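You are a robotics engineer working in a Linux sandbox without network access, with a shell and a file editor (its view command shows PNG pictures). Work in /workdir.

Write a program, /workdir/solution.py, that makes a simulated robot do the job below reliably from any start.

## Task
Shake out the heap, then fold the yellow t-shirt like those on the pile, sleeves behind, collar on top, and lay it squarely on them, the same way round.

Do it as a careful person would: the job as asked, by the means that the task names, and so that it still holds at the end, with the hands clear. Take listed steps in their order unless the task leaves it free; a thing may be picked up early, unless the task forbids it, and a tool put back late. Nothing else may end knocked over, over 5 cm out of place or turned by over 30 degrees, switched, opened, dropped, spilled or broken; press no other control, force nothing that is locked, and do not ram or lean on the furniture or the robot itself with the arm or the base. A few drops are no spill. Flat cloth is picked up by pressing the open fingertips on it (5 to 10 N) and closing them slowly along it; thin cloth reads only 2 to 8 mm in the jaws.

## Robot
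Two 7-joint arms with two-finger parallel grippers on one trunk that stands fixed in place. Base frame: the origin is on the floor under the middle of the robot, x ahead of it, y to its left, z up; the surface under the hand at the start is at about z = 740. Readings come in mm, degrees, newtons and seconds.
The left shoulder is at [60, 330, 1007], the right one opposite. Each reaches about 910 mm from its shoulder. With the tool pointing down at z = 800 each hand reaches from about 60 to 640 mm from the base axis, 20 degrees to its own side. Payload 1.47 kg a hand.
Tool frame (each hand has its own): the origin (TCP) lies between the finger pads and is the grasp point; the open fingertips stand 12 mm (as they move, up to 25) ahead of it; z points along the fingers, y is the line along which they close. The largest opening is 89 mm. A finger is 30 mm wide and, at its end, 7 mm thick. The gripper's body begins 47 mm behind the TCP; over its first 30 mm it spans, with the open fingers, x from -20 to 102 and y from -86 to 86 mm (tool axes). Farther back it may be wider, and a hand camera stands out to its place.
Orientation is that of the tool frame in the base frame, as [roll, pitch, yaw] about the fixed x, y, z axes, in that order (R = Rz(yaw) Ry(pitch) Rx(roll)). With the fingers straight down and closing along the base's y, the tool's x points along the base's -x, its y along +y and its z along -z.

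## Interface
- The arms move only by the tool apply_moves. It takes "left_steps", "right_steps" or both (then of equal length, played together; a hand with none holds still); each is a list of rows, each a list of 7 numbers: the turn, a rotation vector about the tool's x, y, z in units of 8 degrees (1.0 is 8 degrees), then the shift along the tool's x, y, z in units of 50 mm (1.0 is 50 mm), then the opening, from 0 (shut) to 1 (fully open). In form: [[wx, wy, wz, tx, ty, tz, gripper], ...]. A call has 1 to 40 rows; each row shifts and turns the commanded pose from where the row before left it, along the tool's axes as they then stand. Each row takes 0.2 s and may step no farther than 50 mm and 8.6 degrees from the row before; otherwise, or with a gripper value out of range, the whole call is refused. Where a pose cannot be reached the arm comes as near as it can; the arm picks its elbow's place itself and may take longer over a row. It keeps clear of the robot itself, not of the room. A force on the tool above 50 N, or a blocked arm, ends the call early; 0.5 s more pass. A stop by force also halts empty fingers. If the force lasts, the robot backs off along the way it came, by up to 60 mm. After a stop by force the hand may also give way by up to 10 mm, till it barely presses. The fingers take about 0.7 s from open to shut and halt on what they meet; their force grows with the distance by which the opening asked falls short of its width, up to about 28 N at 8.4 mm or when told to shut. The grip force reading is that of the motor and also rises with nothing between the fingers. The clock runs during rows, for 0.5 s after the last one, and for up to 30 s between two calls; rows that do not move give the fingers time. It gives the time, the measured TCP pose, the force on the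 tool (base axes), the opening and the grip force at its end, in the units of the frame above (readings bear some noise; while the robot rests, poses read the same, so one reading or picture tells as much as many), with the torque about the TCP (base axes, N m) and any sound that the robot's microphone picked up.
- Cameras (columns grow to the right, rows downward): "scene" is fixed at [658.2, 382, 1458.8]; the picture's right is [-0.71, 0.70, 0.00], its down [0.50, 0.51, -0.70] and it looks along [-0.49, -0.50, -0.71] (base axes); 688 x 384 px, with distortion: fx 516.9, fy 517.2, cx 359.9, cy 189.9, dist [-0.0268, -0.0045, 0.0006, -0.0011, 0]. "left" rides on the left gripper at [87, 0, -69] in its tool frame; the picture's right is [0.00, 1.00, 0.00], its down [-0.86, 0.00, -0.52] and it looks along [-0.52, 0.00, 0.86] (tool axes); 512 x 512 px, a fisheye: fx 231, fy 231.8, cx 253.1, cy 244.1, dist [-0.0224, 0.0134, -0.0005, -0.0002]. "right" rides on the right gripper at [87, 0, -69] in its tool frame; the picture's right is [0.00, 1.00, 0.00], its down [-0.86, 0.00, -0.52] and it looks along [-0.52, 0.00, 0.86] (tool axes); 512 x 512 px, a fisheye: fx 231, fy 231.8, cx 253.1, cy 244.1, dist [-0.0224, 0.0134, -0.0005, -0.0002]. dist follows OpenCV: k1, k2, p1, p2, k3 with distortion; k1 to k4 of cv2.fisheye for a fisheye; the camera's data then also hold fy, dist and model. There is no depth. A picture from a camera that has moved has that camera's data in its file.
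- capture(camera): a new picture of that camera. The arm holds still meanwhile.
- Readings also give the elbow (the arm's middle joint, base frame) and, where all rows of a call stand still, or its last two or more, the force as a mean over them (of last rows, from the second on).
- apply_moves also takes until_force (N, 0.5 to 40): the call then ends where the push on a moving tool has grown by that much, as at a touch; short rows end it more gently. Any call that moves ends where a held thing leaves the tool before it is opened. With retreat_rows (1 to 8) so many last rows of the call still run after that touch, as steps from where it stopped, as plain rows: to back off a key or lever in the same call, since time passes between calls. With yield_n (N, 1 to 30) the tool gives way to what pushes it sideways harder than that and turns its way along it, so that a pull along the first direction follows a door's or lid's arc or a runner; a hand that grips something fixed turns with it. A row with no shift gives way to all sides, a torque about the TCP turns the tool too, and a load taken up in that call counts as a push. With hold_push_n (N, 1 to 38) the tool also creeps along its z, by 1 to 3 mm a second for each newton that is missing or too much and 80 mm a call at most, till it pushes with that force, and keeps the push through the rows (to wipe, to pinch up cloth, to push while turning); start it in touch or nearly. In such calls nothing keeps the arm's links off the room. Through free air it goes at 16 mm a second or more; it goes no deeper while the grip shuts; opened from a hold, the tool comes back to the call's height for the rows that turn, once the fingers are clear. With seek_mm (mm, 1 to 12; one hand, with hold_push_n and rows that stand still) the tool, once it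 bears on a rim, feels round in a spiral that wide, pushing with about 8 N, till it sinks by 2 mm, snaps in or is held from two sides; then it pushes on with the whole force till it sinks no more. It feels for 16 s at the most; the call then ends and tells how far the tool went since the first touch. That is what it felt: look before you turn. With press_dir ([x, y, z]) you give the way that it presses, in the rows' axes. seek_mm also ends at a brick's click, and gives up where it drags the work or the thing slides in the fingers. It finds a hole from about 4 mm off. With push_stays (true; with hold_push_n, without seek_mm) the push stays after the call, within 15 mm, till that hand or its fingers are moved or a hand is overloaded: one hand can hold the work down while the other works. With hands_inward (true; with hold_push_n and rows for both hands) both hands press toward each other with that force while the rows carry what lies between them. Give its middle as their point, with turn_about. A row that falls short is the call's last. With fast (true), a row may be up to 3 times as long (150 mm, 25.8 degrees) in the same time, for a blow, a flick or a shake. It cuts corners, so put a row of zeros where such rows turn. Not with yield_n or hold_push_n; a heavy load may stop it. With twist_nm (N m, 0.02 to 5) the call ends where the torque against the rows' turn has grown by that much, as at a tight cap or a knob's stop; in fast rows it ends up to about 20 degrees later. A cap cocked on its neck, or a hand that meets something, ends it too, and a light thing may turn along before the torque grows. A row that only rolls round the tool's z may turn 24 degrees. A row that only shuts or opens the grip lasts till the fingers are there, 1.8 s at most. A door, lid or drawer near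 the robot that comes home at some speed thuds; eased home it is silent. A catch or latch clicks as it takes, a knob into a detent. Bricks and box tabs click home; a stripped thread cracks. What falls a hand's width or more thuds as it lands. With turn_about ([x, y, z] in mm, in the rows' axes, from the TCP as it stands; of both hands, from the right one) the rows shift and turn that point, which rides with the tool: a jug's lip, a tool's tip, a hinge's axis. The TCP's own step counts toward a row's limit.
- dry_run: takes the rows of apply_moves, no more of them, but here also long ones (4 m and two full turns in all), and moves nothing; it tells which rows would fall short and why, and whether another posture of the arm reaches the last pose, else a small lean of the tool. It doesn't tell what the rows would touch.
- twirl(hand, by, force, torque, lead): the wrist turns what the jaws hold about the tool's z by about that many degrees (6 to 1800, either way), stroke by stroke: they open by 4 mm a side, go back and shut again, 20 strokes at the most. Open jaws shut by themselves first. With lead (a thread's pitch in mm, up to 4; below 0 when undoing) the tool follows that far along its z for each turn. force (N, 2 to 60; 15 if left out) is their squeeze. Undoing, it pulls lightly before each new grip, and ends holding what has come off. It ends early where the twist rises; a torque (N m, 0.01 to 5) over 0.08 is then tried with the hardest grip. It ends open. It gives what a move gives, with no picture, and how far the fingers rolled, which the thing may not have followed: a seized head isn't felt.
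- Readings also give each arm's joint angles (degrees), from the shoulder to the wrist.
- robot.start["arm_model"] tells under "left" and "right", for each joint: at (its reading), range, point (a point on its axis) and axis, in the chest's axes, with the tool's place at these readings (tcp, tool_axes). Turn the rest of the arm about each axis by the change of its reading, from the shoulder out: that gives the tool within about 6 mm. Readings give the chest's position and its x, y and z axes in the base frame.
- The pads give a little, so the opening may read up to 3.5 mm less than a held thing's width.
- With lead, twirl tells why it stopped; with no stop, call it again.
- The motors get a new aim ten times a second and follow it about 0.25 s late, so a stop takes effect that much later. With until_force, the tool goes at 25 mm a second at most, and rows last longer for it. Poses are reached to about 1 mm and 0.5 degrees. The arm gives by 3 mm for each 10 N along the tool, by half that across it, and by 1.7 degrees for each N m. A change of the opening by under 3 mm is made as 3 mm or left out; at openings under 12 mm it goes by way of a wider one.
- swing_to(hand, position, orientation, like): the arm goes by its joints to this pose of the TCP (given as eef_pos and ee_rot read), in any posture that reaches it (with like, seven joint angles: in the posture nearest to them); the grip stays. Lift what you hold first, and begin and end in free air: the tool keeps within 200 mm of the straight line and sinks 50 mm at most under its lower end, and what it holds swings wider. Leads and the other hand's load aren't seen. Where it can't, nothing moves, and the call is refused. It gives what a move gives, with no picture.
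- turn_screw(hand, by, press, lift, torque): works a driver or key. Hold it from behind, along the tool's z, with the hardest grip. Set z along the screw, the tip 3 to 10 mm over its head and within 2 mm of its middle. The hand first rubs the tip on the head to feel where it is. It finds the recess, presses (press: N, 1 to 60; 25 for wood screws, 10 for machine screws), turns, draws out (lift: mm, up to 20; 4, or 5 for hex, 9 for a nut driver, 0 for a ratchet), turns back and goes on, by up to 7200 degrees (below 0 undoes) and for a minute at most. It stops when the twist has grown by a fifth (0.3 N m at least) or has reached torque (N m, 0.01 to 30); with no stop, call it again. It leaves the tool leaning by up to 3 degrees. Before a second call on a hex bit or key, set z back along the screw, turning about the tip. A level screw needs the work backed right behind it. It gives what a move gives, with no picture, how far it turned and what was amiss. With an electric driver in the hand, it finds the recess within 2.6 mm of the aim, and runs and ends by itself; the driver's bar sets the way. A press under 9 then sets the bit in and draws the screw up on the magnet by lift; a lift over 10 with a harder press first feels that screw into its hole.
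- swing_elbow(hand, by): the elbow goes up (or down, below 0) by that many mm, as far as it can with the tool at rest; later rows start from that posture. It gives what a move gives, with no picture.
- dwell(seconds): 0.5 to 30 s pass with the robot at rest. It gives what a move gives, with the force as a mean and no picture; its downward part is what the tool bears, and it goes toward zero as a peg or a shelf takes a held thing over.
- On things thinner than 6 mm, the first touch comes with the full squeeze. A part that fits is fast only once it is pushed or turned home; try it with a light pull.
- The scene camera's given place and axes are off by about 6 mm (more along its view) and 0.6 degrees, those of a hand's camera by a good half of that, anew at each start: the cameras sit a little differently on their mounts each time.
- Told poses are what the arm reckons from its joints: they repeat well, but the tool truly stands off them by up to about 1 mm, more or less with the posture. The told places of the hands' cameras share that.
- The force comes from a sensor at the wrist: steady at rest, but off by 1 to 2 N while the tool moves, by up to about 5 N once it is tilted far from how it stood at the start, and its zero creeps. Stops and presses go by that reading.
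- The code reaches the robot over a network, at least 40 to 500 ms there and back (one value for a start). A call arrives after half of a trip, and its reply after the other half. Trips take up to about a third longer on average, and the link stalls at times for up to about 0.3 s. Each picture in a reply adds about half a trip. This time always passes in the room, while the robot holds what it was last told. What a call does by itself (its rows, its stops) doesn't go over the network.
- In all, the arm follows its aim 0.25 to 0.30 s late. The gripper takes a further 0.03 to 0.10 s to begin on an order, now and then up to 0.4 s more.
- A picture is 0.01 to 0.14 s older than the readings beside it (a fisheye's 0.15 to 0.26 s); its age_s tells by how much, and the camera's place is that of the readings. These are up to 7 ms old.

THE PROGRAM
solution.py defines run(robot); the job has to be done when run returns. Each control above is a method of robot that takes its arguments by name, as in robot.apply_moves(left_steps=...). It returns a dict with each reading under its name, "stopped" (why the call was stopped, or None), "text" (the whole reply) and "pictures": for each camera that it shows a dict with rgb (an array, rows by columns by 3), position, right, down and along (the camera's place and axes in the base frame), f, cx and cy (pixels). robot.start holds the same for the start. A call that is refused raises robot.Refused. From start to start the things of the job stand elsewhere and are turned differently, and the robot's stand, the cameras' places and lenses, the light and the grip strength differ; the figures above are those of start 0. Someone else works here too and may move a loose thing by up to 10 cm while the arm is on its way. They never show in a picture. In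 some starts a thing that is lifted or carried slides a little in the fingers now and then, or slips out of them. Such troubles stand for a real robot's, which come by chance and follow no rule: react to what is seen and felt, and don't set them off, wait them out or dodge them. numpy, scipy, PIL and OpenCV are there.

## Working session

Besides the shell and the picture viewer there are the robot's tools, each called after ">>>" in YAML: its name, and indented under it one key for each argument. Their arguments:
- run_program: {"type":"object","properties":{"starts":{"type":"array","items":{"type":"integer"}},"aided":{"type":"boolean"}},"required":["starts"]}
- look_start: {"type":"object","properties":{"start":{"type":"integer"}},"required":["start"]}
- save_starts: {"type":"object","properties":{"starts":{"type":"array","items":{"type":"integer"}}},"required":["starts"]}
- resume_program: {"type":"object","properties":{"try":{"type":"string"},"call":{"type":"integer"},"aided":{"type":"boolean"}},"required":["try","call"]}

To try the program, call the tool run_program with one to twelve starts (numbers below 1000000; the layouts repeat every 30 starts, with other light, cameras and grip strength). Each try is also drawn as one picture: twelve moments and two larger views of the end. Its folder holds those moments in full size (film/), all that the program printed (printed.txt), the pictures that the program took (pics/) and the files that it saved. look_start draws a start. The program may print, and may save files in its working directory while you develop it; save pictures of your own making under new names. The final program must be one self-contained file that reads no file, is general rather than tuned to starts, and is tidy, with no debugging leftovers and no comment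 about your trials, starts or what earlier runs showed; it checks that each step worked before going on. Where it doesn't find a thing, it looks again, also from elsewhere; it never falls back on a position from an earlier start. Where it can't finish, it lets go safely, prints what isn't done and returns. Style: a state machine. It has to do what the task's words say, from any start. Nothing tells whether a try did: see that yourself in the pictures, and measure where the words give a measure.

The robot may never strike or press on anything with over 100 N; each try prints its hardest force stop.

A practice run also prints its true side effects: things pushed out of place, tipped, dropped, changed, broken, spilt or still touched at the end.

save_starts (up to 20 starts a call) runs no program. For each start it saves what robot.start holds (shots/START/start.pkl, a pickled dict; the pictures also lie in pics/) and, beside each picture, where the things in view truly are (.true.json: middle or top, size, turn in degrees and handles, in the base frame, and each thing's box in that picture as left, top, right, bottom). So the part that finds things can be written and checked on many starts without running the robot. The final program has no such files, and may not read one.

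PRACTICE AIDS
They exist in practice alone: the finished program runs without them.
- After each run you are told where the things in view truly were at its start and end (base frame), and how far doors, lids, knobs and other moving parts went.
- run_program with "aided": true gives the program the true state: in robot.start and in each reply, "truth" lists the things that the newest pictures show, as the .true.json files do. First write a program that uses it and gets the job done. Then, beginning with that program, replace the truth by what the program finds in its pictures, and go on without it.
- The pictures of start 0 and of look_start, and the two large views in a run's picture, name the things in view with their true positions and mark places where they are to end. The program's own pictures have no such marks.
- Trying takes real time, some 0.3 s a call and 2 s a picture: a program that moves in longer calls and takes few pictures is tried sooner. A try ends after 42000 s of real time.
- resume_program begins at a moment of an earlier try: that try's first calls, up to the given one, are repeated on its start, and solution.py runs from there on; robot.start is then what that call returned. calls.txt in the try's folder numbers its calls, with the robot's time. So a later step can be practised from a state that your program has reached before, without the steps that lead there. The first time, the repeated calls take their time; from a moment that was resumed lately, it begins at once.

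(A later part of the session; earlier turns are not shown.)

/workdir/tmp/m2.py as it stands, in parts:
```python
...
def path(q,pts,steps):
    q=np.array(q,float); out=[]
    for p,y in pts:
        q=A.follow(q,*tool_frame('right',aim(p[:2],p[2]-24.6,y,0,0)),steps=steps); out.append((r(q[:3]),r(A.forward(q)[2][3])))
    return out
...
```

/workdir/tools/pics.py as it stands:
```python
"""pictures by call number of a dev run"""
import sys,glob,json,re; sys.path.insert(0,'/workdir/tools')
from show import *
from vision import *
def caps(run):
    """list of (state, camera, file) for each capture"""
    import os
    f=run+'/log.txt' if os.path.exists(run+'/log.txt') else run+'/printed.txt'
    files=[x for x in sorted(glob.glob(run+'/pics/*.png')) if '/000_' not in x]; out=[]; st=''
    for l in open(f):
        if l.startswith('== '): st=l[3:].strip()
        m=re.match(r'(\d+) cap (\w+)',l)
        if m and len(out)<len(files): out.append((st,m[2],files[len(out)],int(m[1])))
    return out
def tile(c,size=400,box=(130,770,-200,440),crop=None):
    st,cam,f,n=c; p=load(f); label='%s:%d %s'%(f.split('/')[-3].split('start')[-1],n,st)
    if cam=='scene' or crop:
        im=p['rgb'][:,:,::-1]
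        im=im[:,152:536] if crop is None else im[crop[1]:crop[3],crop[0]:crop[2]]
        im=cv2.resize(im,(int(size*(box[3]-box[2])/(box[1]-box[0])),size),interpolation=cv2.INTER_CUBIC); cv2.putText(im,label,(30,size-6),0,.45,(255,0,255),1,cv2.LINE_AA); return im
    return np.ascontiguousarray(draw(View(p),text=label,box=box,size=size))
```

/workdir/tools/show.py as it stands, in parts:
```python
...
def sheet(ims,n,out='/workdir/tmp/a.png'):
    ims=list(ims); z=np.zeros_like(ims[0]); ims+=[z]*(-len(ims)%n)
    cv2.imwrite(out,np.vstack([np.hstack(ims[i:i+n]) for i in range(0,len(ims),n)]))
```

>>> run_program:
  starts: [31,33,36,37,38,41,48,55,32,34,44,47]
  aided: true

```text
start 31: the program ran to its end; ended at 61 s after 30 calls; force stops 0; side effects: none; picture: runs/013_start31/film.png
truly, at the start (base frame, mm): yellow t-shirt middle [396.0, 76.0, 772.0], its own corners (two of the hem, then the upper outer ends) [[317.0, 72.0, 741.0], [389.0, 80.0, 741.0], [445.0, -22.0, 741.0], [341.0, 153.0, 741.0]], the middle of its top edge [480.0, 54.0, 745.0], 21% lying open; folded green t-shirt middle [393.0, -307.0, 771.0], turned -96.0 degrees; folded blue t-shirt middle [403.0, -310.0, 750.0], turned -99.0 degrees; red towel middle [630.0, -296.0, 765.0], its own corners [[577.0, -316.0, 744.0], [630.0, -410.0, 743.0], [625.0, -278.0, 816.0], [676.0, -128.0, 741.0]], 20% lying open; bamboo tray middle [373.0, 487.0, 751.0], turned -90.0 degrees; stone caddy middle [624.0, 357.0, 751.0], turned -90.0 degrees
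truly, at the end (base frame, mm): yellow t-shirt middle [333.0, 71.0, 751.0], its own corners (two of the hem, then the upper outer ends) [[377.0, -118.0, 746.0], [555.0, 69.0, 747.0], [277.0, 201.0, 741.0], [349.0, 23.0, 741.0]], the middle of its top edge [250.0, 218.0, 770.0], 55% lying open; folded green t-shirt middle [393.0, -307.0, 771.0], turned -96.0 degrees; folded blue t-shirt middle [403.0, -310.0, 750.0], turned -99.0 degrees; red towel middle [630.0, -296.0, 765.0], its own corners [[577.0, -316.0, 744.0], [630.0, -410.0, 743.0], [625.0, -278.0, 816.0], [676.0, -128.0, 741.0]], 20% lying open
sta so rec so rec so so TIME

start 33: the program ran to its end; ended at 27 s after 16 calls; force stops 0; side effects: none; picture: runs/013_start33/film.png
truly, at the start (base frame, mm): yellow t-shirt middle [396.0, 76.0, 772.0], its own corners (two of the hem, then the upper outer ends) [[317.0, 72.0, 741.0], [389.0, 80.0, 741.0], [445.0, -22.0, 741.0], [341.0, 153.0, 741.0]], the middle of its top edge [480.0, 54.0, 745.0], 21% lying open; folded green t-shirt middle [401.0, -233.0, 771.0], turned -99.0 degrees; folded blue t-shirt middle [411.0, -236.0, 750.0], turned -102.0 degrees; red towel middle [629.0, -296.0, 765.0], its own corners [[577.0, -316.0, 744.0], [630.0, -410.0, 743.0], [625.0, -278.0, 816.0], [676.0, -129.0, 741.0]], 20% lying open
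truly, at the end (base frame, mm): yellow t-shirt middle [392.0, 309.0, 767.0], its own corners (two of the hem, then the upper outer ends) [[465.0, 373.0, 755.0], [455.0, 266.0, 741.0], [366.0, 97.0, 741.0], [444.0, 416.0, 776.0]], the middle of its top edge [437.0, 304.0, 751.0], 26% lying open; folded green t-shirt middle [401.0, -233.0, 771.0], turned -99.0 degrees; folded blue t-shirt middle [411.0, -236.0, 750.0], turned -102.0 degrees; red towel middle [629.0, -296.0, 765.0], its own corners [[577.0, -316.0, 744.0], [630.0, -410.0, 743.0], [625.0, -278.0, 816.0], [676.0, -129.0, 741.0]], 20% lying open
sta so rec so rec so

start 36: the program ran to its end; ended at 111 s after 49 calls; force stops 0; side effects: none; picture: runs/013_start36/film.png
truly, at the start (base frame, mm): yellow t-shirt middle [396.0, 76.0, 772.0], its own corners (two of the hem, then the upper outer ends) [[317.0, 72.0, 741.0], [389.0, 80.0, 741.0], [445.0, -22.0, 741.0], [341.0, 153.0, 741.0]], the middle of its top edge [480.0, 54.0, 745.0], 21% lying open; folded green t-shirt middle [401.0, -277.0, 771.0], turned -102.0 degrees; folded blue t-shirt middle [411.0, -278.0, 750.0], turned -105.0 degrees; bamboo tray middle [373.0, 487.0, 751.0], turned -90.0 degrees; stone caddy middle [625.0, 357.0, 751.0], turned -90.0 degrees
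truly, at the end (base frame, mm): yellow t-shirt middle [452.0, 94.0, 745.0], its own corners (two of the hem, then the upper outer ends) [[247.0, -67.0, 742.0], [252.0, 246.0, 741.0], [570.0, 298.0, 769.0], [554.0, -55.0, 767.0]], the middle of its top edge [649.0, 95.0, 742.0], 88% lying open; folded green t-shirt middle [401.0, -277.0, 771.0], turned -102.0 degrees; folded blue t-shirt middle [411.0, -278.0, 750.0], turned -105.0 degrees; red towel middle [629.0, -296.0, 765.0], its own corners [[577.0, -316.0, 744.0], [630.0, -410.0, 743.0], [625.0, -278.0, 816.0], [676.0, -129.0, 741.0]], 20% lying open
truly, parts that move: brown starter box lid flap turns from 90 (shut) to 0 (open) degrees: 0 at the start, 0 to 0 on the way, 0 at the end
sta so spr tr fs rec fs rec fs

start 37: the program ran to its end; ended at 165 s after 58 calls; force stops 0; side effects: none; picture: runs/013_start37/film.png
truly, at the start (base frame, mm): yellow t-shirt middle [396.0, 76.0, 772.0], its own corners (two of the hem, then the upper outer ends) [[317.0, 72.0, 741.0], [389.0, 80.0, 741.0], [445.0, -22.0, 741.0], [341.0, 153.0, 741.0]], the middle of its top edge [480.0, 54.0, 745.0], 21% lying open; folded green t-shirt middle [339.0, -279.0, 771.0], turned -82.0 degrees; bamboo tray middle [373.0, 487.0, 751.0], turned -90.0 degrees; folded blue t-shirt middle [350.0, -268.0, 750.0], turned -84.0 degrees; stone caddy middle [624.0, 357.0, 751.0], turned -90.0 degrees; green soap bar middle [578.0, 497.0, 754.0], turned -82.0 degrees
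truly, at the end (base frame, mm): yellow t-shirt middle [433.0, 84.0, 745.0], its own corners (two of the hem, then the upper outer ends) [[246.0, 262.0, 751.0], [284.0, -56.0, 747.0], [479.0, -104.0, 742.0], [568.0, 290.0, 766.0]], the middle of its top edge [626.0, 66.0, 742.0], 86% lying open; folded green t-shirt middle [339.0, -279.0, 771.0], turned -82.0 degrees; folded blue t-shirt middle [350.0, -268.0, 750.0], turned -84.0 degrees; red towel middle [630.0, -296.0, 765.0], its own corners [[577.0, -316.0, 744.0], [630.0, -410.0, 743.0], [625.0, -278.0, 816.0], [676.0, -128.0, 741.0]], 20% lying open
truly, parts that move: brown starter box lid flap turns from 90 (shut) to 0 (open) degrees: 0 at the start, 0 to 0 on the way, 0 at the end
sta so spr spr so so spr so TIME

start 38: the program ran to its end; ended at 184 s after 79 calls; force stops 0; side effects: none; picture: runs/013_start38/film.png
truly, at the start (base frame, mm): yellow t-shirt middle [396.0, 76.0, 772.0], its own corners (two of the hem, then the upper outer ends) [[317.0, 72.0, 741.0], [389.0, 80.0, 741.0], [445.0, -22.0, 741.0], [341.0, 153.0, 741.0]], the middle of its top edge [480.0, 54.0, 745.0], 21% lying open; bamboo tray middle [373.0, 487.0, 751.0], turned -90.0 degrees; stone caddy middle [625.0, 357.0, 751.0], turned -90.0 degrees; folded green t-shirt middle [352.0, -363.0, 771.0], turned -99.0 degrees; folded blue t-shirt middle [362.0, -366.0, 750.0], turned -102.0 degrees; green soap bar middle [578.0, 497.0, 754.0], turned -82.0 degrees
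truly, at the end (base frame, mm): yellow t-shirt middle [334.0, 117.0, 751.0], its own corners (two of the hem, then the upper outer ends) [[287.0, -168.0, 746.0], [504.0, 36.0, 742.0], [310.0, 328.0, 761.0], [463.0, 125.0, 749.0]], the middle of its top edge [258.0, 269.0, 765.0], 48% lying open; folded green t-shirt middle [352.0, -363.0, 771.0], turned -99.0 degrees; folded blue t-shirt middle [362.0, -366.0, 750.0], turned -102.0 degrees; red towel middle [629.0, -296.0, 765.0], its own corners [[577.0, -316.0, 744.0], [630.0, -410.0, 743.0], [625.0, -278.0, 816.0], [676.0, -129.0, 741.0]], 20% lying open
truly, parts that move: brown starter box lid flap turns from 90 (shut) to 0 (open) degrees: 0 at the start, 0 to 0 on the way, 0 at the end
sta so spr tr fs fih rec so so so TIME

start 41: the program ran to its end; ended at 108 s after 45 calls; force stops 0; side effects: none; picture: runs/013_start41/film.png
truly, at the start (base frame, mm): yellow t-shirt middle [396.0, 76.0, 772.0], its own corners (two of the hem, then the upper outer ends) [[317.0, 72.0, 741.0], [389.0, 80.0, 741.0], [445.0, -22.0, 741.0], [341.0, 153.0, 741.0]], the middle of its top edge [480.0, 54.0, 745.0], 21% lying open; folded green t-shirt middle [392.0, -305.0, 771.0], turned -85.0 degrees; folded blue t-shirt middle [404.0, -298.0, 750.0], turned -88.0 degrees; red towel middle [630.0, -296.0, 765.0], its own corners [[577.0, -316.0, 744.0], [630.0, -410.0, 743.0], [625.0, -278.0, 816.0], [676.0, -128.0, 741.0]], 20% lying open; stone caddy middle [624.0, 357.0, 751.0], turned -90.0 degrees; bamboo tray middle [373.0, 487.0, 751.0], turned -90.0 degrees; green soap bar middle [578.0, 497.0, 754.0], turned -82.0 degrees
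truly, at the end (base frame, mm): yellow t-shirt middle [455.0, 69.0, 746.0], its own corners (two of the hem, then the upper outer ends) [[234.0, -73.0, 752.0], [235.0, 132.0, 758.0], [577.0, 129.0, 754.0], [569.0, -146.0, 744.0]], the middle of its top edge [651.0, 94.0, 742.0], 80% lying open; folded green t-shirt middle [392.0, -305.0, 771.0], turned -85.0 degrees; folded blue t-shirt middle [404.0, -298.0, 750.0], turned -88.0 degrees; stone caddy middle [624.0, 357.0, 751.0], turned -90.0 degrees; red towel middle [630.0, -296.0, 765.0], its own corners [[577.0, -316.0, 744.0], [630.0, -410.0, 743.0], [625.0, -278.0, 816.0], [676.0, -128.0, 741.0]], 20% lying open
sta so spr tr fs rec rec

start 48: the program ran to its end; ended at 79 s after 35 calls; force stops 0; side effects: none; picture: runs/013_start48/film.png
truly, at the start (base frame, mm): yellow t-shirt middle [396.0, 76.0, 772.0], its own corners (two of the hem, then the upper outer ends) [[317.0, 72.0, 741.0], [389.0, 80.0, 741.0], [445.0, -22.0, 741.0], [341.0, 153.0, 741.0]], the middle of its top edge [480.0, 54.0, 745.0], 21% lying open; bamboo tray middle [373.0, 487.0, 751.0], turned -90.0 degrees; stone caddy middle [624.0, 357.0, 751.0], turned -90.0 degrees; green soap bar middle [578.0, 497.0, 754.0], turned -82.0 degrees; wooden pot brush middle [663.0, 492.0, 774.0], turned -90.0 degrees; sink stopper middle [583.0, 587.0, 757.0], turned -90.0 degrees; steel pourer middle [728.0, 437.0, 761.0], turned -90.0 degrees; amber soap bottle middle [668.0, 577.0, 787.0], turned -90.0 degrees
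truly, at the end (base frame, mm): yellow t-shirt middle [413.0, 314.0, 767.0], its own corners (two of the hem, then the upper outer ends) [[343.0, 365.0, 765.0], [371.0, 79.0, 750.0], [464.0, 307.0, 741.0], [365.0, 410.0, 752.0]], the middle of its top edge [419.0, 444.0, 759.0], 28% lying open; folded green t-shirt middle [360.0, -386.0, 771.0], turned -89.0 degrees; folded blue t-shirt middle [370.0, -382.0, 750.0], turned -92.0 degrees; red towel middle [630.0, -296.0, 765.0], its own corners [[577.0, -316.0, 744.0], [630.0, -410.0, 743.0], [625.0, -278.0, 816.0], [676.0, -128.0, 741.0]], 20% lying open
sta so spr so rec so rec so TIME

start 55: the program ran to its end; ended at 121 s after 50 calls; force stops 0; side effects: none; picture: runs/013_start55/film.png
truly, at the start (base frame, mm): yellow t-shirt middle [396.0, 76.0, 772.0], its own corners (two of the hem, then the upper outer ends) [[317.0, 72.0, 741.0], [389.0, 80.0, 741.0], [445.0, -22.0, 741.0], [341.0, 153.0, 741.0]], the middle of its top edge [480.0, 54.0, 745.0], 21% lying open; folded green t-shirt middle [393.0, -301.0, 771.0], turned -58.0 degrees; folded blue t-shirt middle [398.0, -295.0, 750.0], turned -61.0 degrees; bamboo tray middle [373.0, 487.0, 751.0], turned -90.0 degrees; stone caddy middle [624.0, 357.0, 751.0], turned -90.0 degrees; green soap bar middle [578.0, 497.0, 754.0], turned -82.0 degrees
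truly, at the end (base frame, mm): yellow t-shirt middle [362.0, 116.0, 746.0], its own corners (two of the hem, then the upper outer ends) [[510.0, -33.0, 742.0], [297.0, -154.0, 745.0], [486.0, 105.0, 743.0], [439.0, 317.0, 753.0]], the middle of its top edge [303.0, 292.0, 765.0], 57% lying open; folded green t-shirt middle [393.0, -301.0, 771.0], turned -58.0 degrees; folded blue t-shirt middle [398.0, -295.0, 750.0], turned -61.0 degrees; red towel middle [630.0, -296.0, 765.0], its own corners [[577.0, -316.0, 744.0], [630.0, -410.0, 743.0], [625.0, -278.0, 816.0], [676.0, -128.0, 741.0]], 20% lying open
truly, parts that move: brown starter box lid flap turns from 90 (shut) to 0 (open) degrees: 0 at the start, 0 to 0 on the way, 0 at the end
sta so spr spr so so so TIME

start 32: the program ran to its end; ended at 236 s after 94 calls; force stops 0; side effects: kid tee is still touched; picture: runs/013_start32/film.png
truly, at the start (base frame, mm): yellow t-shirt middle [390.0, 58.0, 772.0], its own corners (two of the hem, then the upper outer ends) [[469.0, 62.0, 741.0], [397.0, 54.0, 741.0], [341.0, 156.0, 741.0], [445.0, -19.0, 741.0]], the middle of its top edge [306.0, 80.0, 745.0], 21% lying open; red towel middle [629.0, -296.0, 765.0], its own corners [[577.0, -316.0, 744.0], [630.0, -410.0, 743.0], [625.0, -278.0, 816.0], [676.0, -129.0, 741.0]], 20% lying open; folded green t-shirt middle [371.0, -393.0, 771.0], turned -84.0 degrees; folded blue t-shirt middle [383.0, -385.0, 750.0], turned -87.0 degrees; bamboo tray middle [373.0, 487.0, 751.0], turned -90.0 degrees; stone caddy middle [625.0, 357.0, 751.0], turned -90.0 degrees
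truly, at the end (base frame, mm): yellow t-shirt middle [413.0, 80.0, 753.0], its own corners (two of the hem, then the upper outer ends) [[377.0, 144.0, 747.0], [301.0, 53.0, 764.0], [315.0, 26.0, 753.0], [454.0, 186.0, 780.0]], the middle of its top edge [295.0, 152.0, 742.0], 33% lying open; stone caddy middle [625.0, 358.0, 751.0], turned -90.0 degrees; red towel middle [629.0, -296.0, 765.0], its own corners [[577.0, -316.0, 744.0], [630.0, -410.0, 743.0], [625.0, -278.0, 816.0], [676.0, -129.0, 741.0]], 20% lying open; folded blue t-shirt middle [383.0, -385.0, 750.0], turned -87.0 degrees; folded green t-shirt middle [371.0, -393.0, 771.0], turned -84.0 degrees; steel pourer middle [728.0, 437.0, 761.0], turned -90.0 degrees; green soap bar middle [578.0, 497.0, 754.0], turned -82.0 degrees; wooden pot brush middle [663.0, 492.0, 774.0], turned -90.0 degrees; bamboo tray middle [373.0, 487.0, 751.0], turned -90.0 degrees
sta so spr so spr so spr fs fih swi sta TIME

start 34: the program ran to its end; ended at 73 s after 31 calls; force stops 0; side effects: none; picture: runs/013_start34/film.png
truly, at the start (base frame, mm): yellow t-shirt middle [390.0, 58.0, 772.0], its own corners (two of the hem, then the upper outer ends) [[469.0, 62.0, 741.0], [397.0, 54.0, 741.0], [341.0, 156.0, 741.0], [445.0, -19.0, 741.0]], the middle of its top edge [306.0, 80.0, 745.0], 21% lying open; folded green t-shirt middle [388.0, -230.0, 771.0], turned -71.0 degrees; folded blue t-shirt middle [397.0, -220.0, 750.0], turned -74.0 degrees; red towel middle [629.0, -296.0, 765.0], its own corners [[577.0, -316.0, 744.0], [630.0, -410.0, 743.0], [625.0, -278.0, 816.0], [676.0, -129.0, 741.0]], 20% lying open; stone caddy middle [625.0, 357.0, 751.0], turned -90.0 degrees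; bamboo tray middle [373.0, 487.0, 751.0], turned -90.0 degrees
truly, at the end (base frame, mm): yellow t-shirt middle [450.0, 106.0, 746.0], its own corners (two of the hem, then the upper outer ends) [[239.0, -53.0, 759.0], [243.0, 249.0, 759.0], [562.0, 319.0, 751.0], [523.0, -40.0, 741.0]], the middle of its top edge [652.0, 112.0, 742.0], 90% lying open; folded green t-shirt middle [388.0, -230.0, 771.0], turned -71.0 degrees; folded blue t-shirt middle [397.0, -220.0, 750.0], turned -74.0 degrees; red towel middle [629.0, -296.0, 765.0], its own corners [[577.0, -316.0, 744.0], [630.0, -410.0, 743.0], [625.0, -278.0, 816.0], [676.0, -129.0, 741.0]], 20% lying open
sta so spr so rec so rec so TIME

start 44: the program ran to its end; ended at 150 s after 63 calls; force stops 0; side effects: none; picture: runs/013_start44/film.png
truly, at the start (base frame, mm): yellow t-shirt middle [390.0, 58.0, 772.0], its own corners (two of the hem, then the upper outer ends) [[469.0, 63.0, 741.0], [397.0, 54.0, 741.0], [341.0, 156.0, 741.0], [445.0, -19.0, 741.0]], the middle of its top edge [306.0, 80.0, 745.0], 21% lying open; folded green t-shirt middle [379.0, -296.0, 771.0], turned -102.0 degrees; folded blue t-shirt middle [389.0, -297.0, 750.0], turned -104.0 degrees; bamboo tray middle [373.0, 487.0, 751.0], turned -90.0 degrees; stone caddy middle [624.0, 357.0, 751.0], turned -90.0 degrees
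truly, at the end (base frame, mm): yellow t-shirt middle [365.0, 40.0, 749.0], its own corners (two of the hem, then the upper outer ends) [[436.0, 191.0, 741.0], [310.0, 304.0, 763.0], [476.0, 29.0, 741.0], [424.0, -132.0, 741.0]], the middle of its top edge [299.0, -144.0, 755.0], 52% lying open; folded green t-shirt middle [379.0, -296.0, 771.0], turned -102.0 degrees; folded blue t-shirt middle [389.0, -297.0, 750.0], turned -104.0 degrees; red towel middle [630.0, -296.0, 765.0], its own corners [[577.0, -316.0, 744.0], [630.0, -410.0, 743.0], [625.0, -278.0, 816.0], [676.0, -128.0, 741.0]], 20% lying open
sta so rec so spr fs fih rec so so TIME

start 47: the program ran to its end; ended at 196 s after 87 calls; force stops 0; side effects: none; picture: runs/013_start47/film.png
truly, at the start (base frame, mm): yellow t-shirt middle [390.0, 58.0, 772.0], its own corners (two of the hem, then the upper outer ends) [[469.0, 62.0, 741.0], [397.0, 54.0, 741.0], [341.0, 156.0, 741.0], [445.0, -19.0, 741.0]], the middle of its top edge [306.0, 80.0, 745.0], 21% lying open; folded green t-shirt middle [371.0, -333.0, 771.0], turned -69.0 degrees; folded blue t-shirt middle [379.0, -325.0, 750.0], turned -71.0 degrees; red towel middle [629.0, -296.0, 765.0], its own corners [[577.0, -316.0, 744.0], [630.0, -410.0, 743.0], [625.0, -278.0, 816.0], [676.0, -129.0, 741.0]], 20% lying open; stone caddy middle [625.0, 357.0, 751.0], turned -90.0 degrees; bamboo tray middle [373.0, 487.0, 751.0], turned -90.0 degrees; green soap bar middle [578.0, 497.0, 754.0], turned -82.0 degrees
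truly, at the end (base frame, mm): yellow t-shirt middle [385.0, 82.0, 762.0], its own corners (two of the hem, then the upper outer ends) [[429.0, 140.0, 745.0], [264.0, 111.0, 749.0], [271.0, 62.0, 754.0], [465.0, 140.0, 768.0]], the middle of its top edge [406.0, 201.0, 742.0], 25% lying open; folded green t-shirt middle [371.0, -333.0, 771.0], turned -69.0 degrees; folded blue t-shirt middle [379.0, -325.0, 750.0], turned -71.0 degrees; red towel middle [629.0, -296.0, 765.0], its own corners [[577.0, -316.0, 744.0], [630.0, -410.0, 743.0], [625.0, -278.0, 816.0], [676.0, -129.0, 741.0]], 20% lying open
truly, parts that move: brown starter box lid flap turns from 90 (shut) to 0 (open) degrees: 0 at the start, 0 to 0 on the way, 0 at the end
sta so spr so so spr fs fih swi sta rec so TIME
```

```bash
cd /workdir; cat > tools/ov.py <<'E'
import sys; sys.path.insert(0,'/workdir/tools')
from pics import *
b=sys.argv[1]; ns=eval(sys.argv[2]); N=int(sys.argv[3]) if len(sys.argv)>3 else 8; first=int(sys.argv[4]) if len(sys.argv)>4 else 1
ims=[]
for n in ns:
    C=[c for c in caps(f'/workdir/runs/{b}_start{n}') if c[1]=='left'][first:]
    row=[tile(c,2000//N,box=(150,730,-180,400)) for c in C[:N]]
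    row+= [np.zeros((2000//N,2000//N,3),'u1')]*(N-len(row)); ims+=row
sheet(ims,N,'/workdir/tmp/%s.png'%(sys.argv[5] if len(sys.argv)>5 else 'a'))
E
python tools/ov.py 013 "(31,33,36,37,38,41)" 8 1 a; python tools/ov.py 013 "(48,55,32,34,44,47)" 8 1 b; for n in 31 33 36 38 41 48 34 44 47; do echo "#### $n"; grep -B2 -E "MISHAP" runs/013_start$n/log.txt | grep -v -E "^--|^     T" | cut -c1-190 | head -9; done
```

```text
#### 31
6 ap6 t=12.5 l[338,158,772] F[0,0,2] g31.5|r[450,-25,771] F[0,0,0] g32.0 m[99,98,22]  
7 ap8 t=14.7 l[345,147,770] F[0,1,6] g0.0|r[450,-11,769] F[0,-2,7] g2.3 m[72,147,22]  
MISHAP a pinch took no cloth
14 ap8 t=27.8 l[319,132,776] F[-2,1,9] g2.8|r[465,58,771] F[1,0,6] g2.1 m[46,185,20]  
15 ap11 t=30.8 l[480,241,1156] F[0,0,-1] g2.1|r[479,-90,1156] F[0,0,0] g0.0 m[21,118,24] stopped in row 11 (right hand): the held thing lef 
MISHAP the cloth slipped out of a hand
#### 33
6 ap6 t=12.1 l[332,156,772] F[0,0,2] g32.0|r[445,-29,772] F[0,0,0] g32.4 m[99,99,22]  
7 ap8 t=14.4 l[339,142,770] F[0,2,8] g1.1|r[444,-15,768] F[0,-2,7] g2.5 m[71,148,22]  
MISHAP a pinch took no cloth
   fit 273 area 390 [255, 53, 352] front False hem False [[0, 0, 10, 8], [0, 0, 0, 0]] folds [([117, 72], 91), None]
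== shake_out
MISHAP no room for the fingers
   fit 271 area 388 [257, 50, 353] front False hem False [[0, 0, 10, 8], [0, 0, 0, 0]] folds [([114, 77], 89), None]
== shake_out
MISHAP no room for the fingers
#### 36
== fold_sides
   crease 1 [95, 95]
MISHAP no room for the fingers
== fold_sides
   crease 1 [95, 95]
MISHAP no room for the fingers
== fold_sides
   crease 1 [95, 95]
MISHAP no room for the fingers
#### 38
55 ap6 t=126.4 l[222,150,772] F[0,0,0] g32.0|r[248,-36,771] F[0,0,0] g31.6 m[58,88,8]  
56 ap8 t=128.8 l[235,146,768] F[-1,1,6] g0.0|r[260,-28,765] F[0,0,0] g0.0 m[78,129,8]  
MISHAP a pinch took no cloth
#### 41
44 ap4 t=105.5 l[581,102,796] F[0,0,-1] g19.9|r[255,92,796] F[0,0,0] g19.2 m[120,144,41]  
45 ap6 t=107.8 l[479,102,1024] F[1,-1,0] g31.5|r[342,-60,1000] F[0,0,0] g31.9 m[84,122,39] stopped in row 6 (right hand): the arm was blocked 
MISHAP a move ended early
== recover
   MARGIN [86, -46, 44]  (1, 18, [123, -461, 1267], [-80, 35, 131, 133, -24, 65, 62]) 
MISHAP the arms have no room for a move
== recover
   MARGIN [86, -46, 44]  (1, 18, [123, -461, 1267], [-80, 35, 131, 133, -24, 65, 62]) 
MISHAP the arms have no room for a move
#### 48
24 ap6 t=59.6 l[554,254,778] F[-2,0,11] g32.5|r[229,-75,770] F[0,0,0] g31.9 m[201,110,20]  
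25 ap8 t=61.9 l[542,242,767] F[0,1,4] g0.8|r[239,-63,767] F[-1,-1,6] g2.5 m[267,145,20]  
MISHAP a pinch took no cloth
   fit 344 area 426 [475, 211, 71] front False hem False [[8, 8, 0, 0], [4, 0, 0, 0]] folds [([218, -21], 154), ([226, -616], 18)]
== shake_out
MISHAP no room for the fingers
#### 34
   fit 659 area 1335 [644, 105, 89] front False hem False [[9, 0, 0, 9], [4, 0, 10, 10]] folds [([209, 116], 31), ([167, 163], 27)]
== shake_out
MISHAP no room for the fingers
   fit 651 area 1335 [644, 106, 89] front False hem False [[9, 0, 0, 9], [4, 0, 10, 10]] folds [([209, 116], 32), ([168, 163], 26)]
== shake_out
MISHAP no room for the fingers
#### 44
6 ap6 t=14.0 l[335,160,771] F[0,0,0] g32.0|r[449,-23,771] F[0,0,2] g32.0 m[99,99,22]  
7 ap8 t=16.6 l[337,145,768] F[0,2,7] g2.3|r[444,-11,770] F[1,-2,6] g0.0 m[73,151,22]  
MISHAP a pinch took no cloth
46 ap6 t=107.1 l[248,162,774] F[0,0,2] g32.0|r[245,7,774] F[0,0,1] g32.3 m[39,98,9]  
47 ap8 t=109.8 l[261,155,771] F[-1,0,4] g0.0|r[258,14,771] F[0,0,6] g3.6 m[44,132,9]  
MISHAP a pinch took no cloth
#### 47
81 ap7 t=179.1 l[430,230,780] F[0,0,0] g31.9|r[560,64,782] F[0,0,0] g32.4 m[90,103,34]  
82 ap8 t=187.4 l[433,228,767] F[-1,-1,7] g0.0|r[562,66,773] F[0,1,7] g7.6 m[90,195,34]  
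MISHAP a pinch took no clothTraceback (most recent call last):
  File "/workdir/tools/ov.py", line 9, in <module>
    sheet(ims,N,'/workdir/tmp/%s.png'%(sys.argv[5] if len(sys.argv)>5 else 'a'))
    ~~~~~^^^^^^^^^^^^^^^^^^^^^^^^^^^^^^^^^^^^^^^^^^^^^^^^^^^^^^^^^^^^^^^^^^^^^^^
  File "/workdir/tools/show.py", line 24, in sheet
    cv2.imwrite(out,np.vstack([np.hstack(ims[i:i+n]) for i in range(0,len(ims),n)]))
                    ~~~~~~~~~^^^^^^^^^^^^^^^^^^^^^^^^^^^^^^^^^^^^^^^^^^^^^^^^^^^^^^
    return _nx.concatenate(arrs, 0, dtype=dtype, casting=casting)
           ~~~~~~~~~~~~~~~^^^^^^^^^^^^^^^^^^^^^^^^^^^^^^^^^^^^^^^
ValueError: all the input array dimensions except for the concatenation axis must match exactly, but along dimension 1, the array at index 0 has size 1997 and the array at index 1 has size 1998
Traceback (most recent call last):
  File "/workdir/tools/ov.py", line 9, in <module>
    sheet(ims,N,'/workdir/tmp/%s.png'%(sys.argv[5] if len(sys.argv)>5 else 'a'))
    ~~~~~^^^^^^^^^^^^^^^^^^^^^^^^^^^^^^^^^^^^^^^^^^^^^^^^^^^^^^^^^^^^^^^^^^^^^^^
  File "/workdir/tools/show.py", line 24, in sheet
    cv2.imwrite(out,np.vstack([np.hstack(ims[i:i+n]) for i in range(0,len(ims),n)]))
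                    ~~~~~~~~~^^^^^^^^^^^^^^^^^^^^^^^^^^^^^^^^^^^^^^^^^^^^^^^^^^^^^^
ValueError: all the input array dimensions except for the concatenation axis must match exactly, but along dimension 1, the array at index 0 has size 1996 and the array at index 1 has size 1995
```

View /workdir/tmp/a.png

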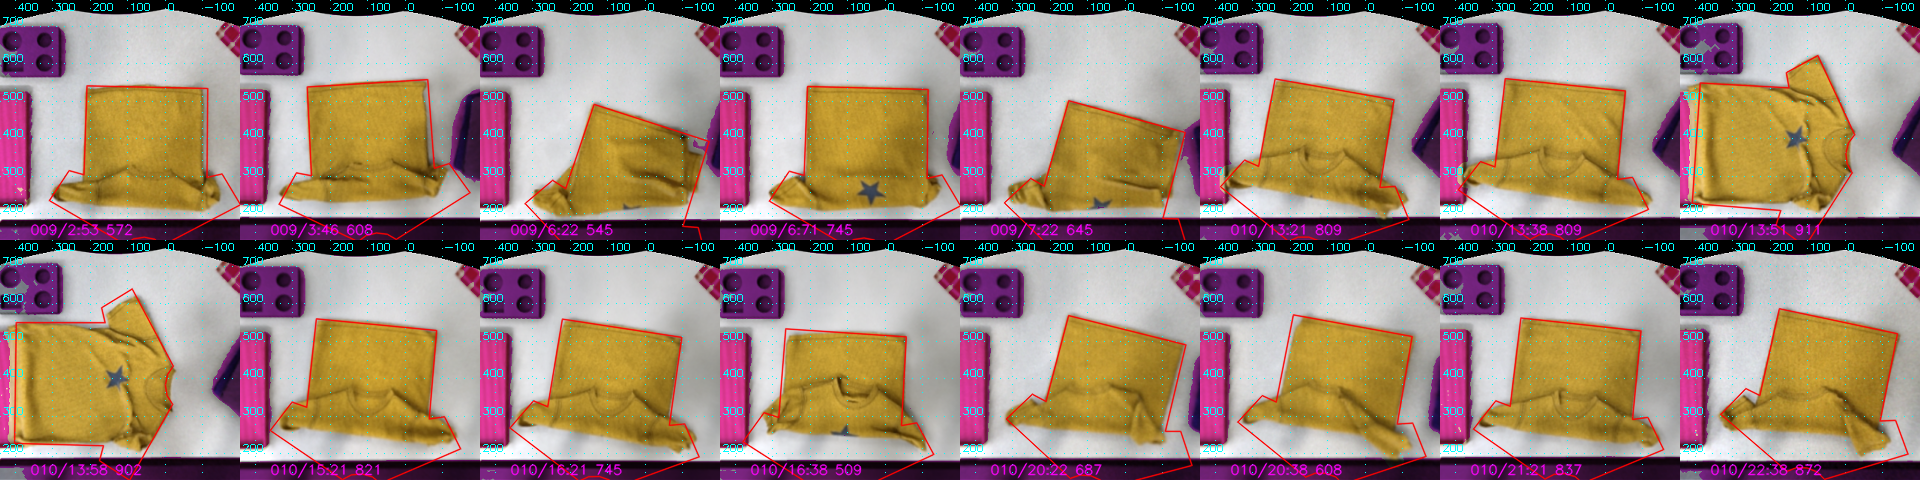

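View /workdir/tmp/b.png

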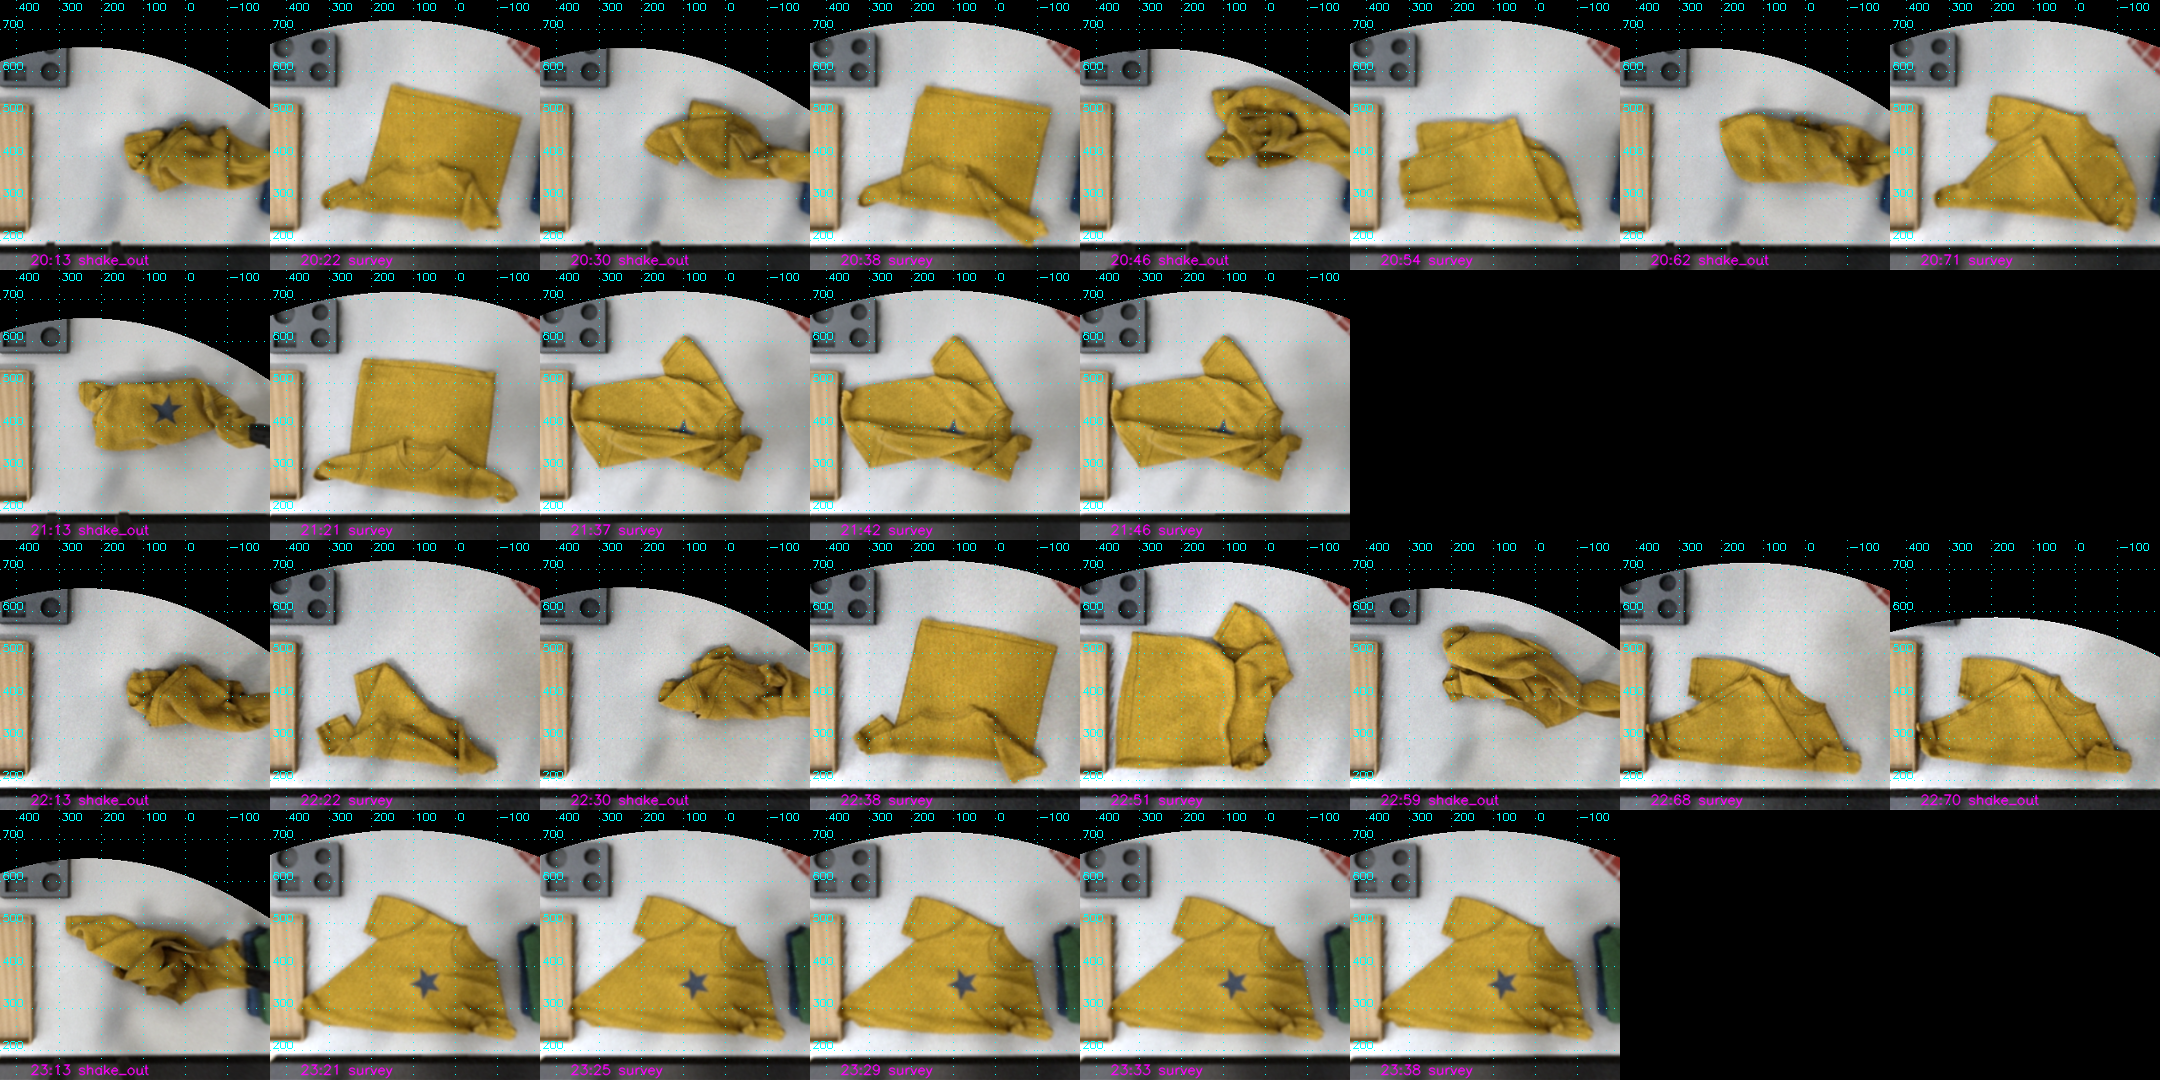

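```bash
cd /workdir; cat tools/ov.py; cat tools/pics.py; wc -l src/*.py; cat solution.py
```

```text
import sys; sys.path.insert(0,'/workdir/tools')
from pics import *
b=sys.argv[1]; ns=eval(sys.argv[2]); N=int(sys.argv[3]) if len(sys.argv)>3 else 8; first=int(sys.argv[4]) if len(sys.argv)>4 else 1
ims=[]
for n in ns:
    C=[c for c in caps(f'/workdir/runs/{b}_start{n}') if c[1]=='left'][first:]
    row=[tile(c,2000//N,box=(150,730,-180,400)) for c in C[:N]]
    row+= [np.zeros((2000//N,2000//N,3),'u1')]*(N-len(row)); ims+=row
sheet(ims,N,'/workdir/tmp/%s.png'%(sys.argv[5] if len(sys.argv)>5 else 'a'))
"""pictures by call number of a dev run"""
import sys,glob,json,re; sys.path.insert(0,'/workdir/tools')
from show import *
from vision import *
def caps(run):
    """list of (state, camera, file) for each capture"""
    import os
    f=run+'/log.txt' if os.path.exists(run+'/log.txt') else run+'/printed.txt'
    files=[x for x in sorted(glob.glob(run+'/pics/*.png')) if '/000_' not in x]; out=[]; st=''
    for l in open(f):
        if l.startswith('== '): st=l[3:].strip()
        m=re.match(r'(\d+) cap (\w+)',l)
        if m and len(out)<len(files): out.append((st,m[2],files[len(out)],int(m[1])))
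    return out
def tile(c,size=400,box=(130,770,-200,440),crop=None):
    st,cam,f,n=c; p=load(f); label='%s:%d %s'%(f.split('/')[-3].split('start')[-1],n,st)
    if cam=='scene' or crop:
        im=p['rgb'][:,:,::-1]
        im=im[:,152:536] if crop is None else im[crop[1]:crop[3],crop[0]:crop[2]]
        im=cv2.resize(im,(int(size*(box[3]-box[2])/(box[1]-box[0])),size),interpolation=cv2.INTER_CUBIC); cv2.putText(im,label,(30,size-6),0,.45,(255,0,255),1,cv2.LINE_AA); return im
    return np.ascontiguousarray(draw(View(p),text=label,box=box,size=size))
   76 src/dev.py
  344 src/job.py
  248 src/motion.py
  287 src/vision.py
  955 total
import sys; sys.path.insert(0,'/workdir/src')
from dev import *
S=[(.36,15,16,30,.65),(.25,10,16,30,.65),(.36,15,35,30,.8),(.25,10,35,0,.8),(.36,15,16,0,.5),(.25,10,22,15,.8)]
H=[(.55,30,0),(.75,30,0),(.55,45,0),(.75,22,15)]
V={31:(25,0,0,'side',5,8),33:(50,1,1,'diag',5,8),36:(10,2,2,'one',5,8),37:(25,3,3,'side',3,16),38:(50,4,1,'side',7,8),41:(10,5,0,'diag',3,16),
   48:(25,1,3,'one',5,16),55:(50,0,2,'side',5,4),32:(25,2,0,'side',5,8),34:(50,5,1,'one',5,8),44:(10,3,3,'diag',5,8),47:(25,4,2,'side',3,8)}
class J(DevJob):
    def shake_out(s):
        if s.shakes>=3: raise Stop()
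        return super().shake_out()
def run(robot):
    n=int(os.getcwd().split('start')[-1]); tr,s,h,st,pr,top=V[n]; o,i,l,le,ap=S[s]; ha,hl,hle=H[h]
    go(robot,J,limit=230,trail=tr,opening=o,inset=i,landing=l,lean=le,apex=ap,half_apex=ha,half_landing=hl,half_lean=hle,stack=st,press=pr,top=top,lax=(18,8,15),file=True)
```

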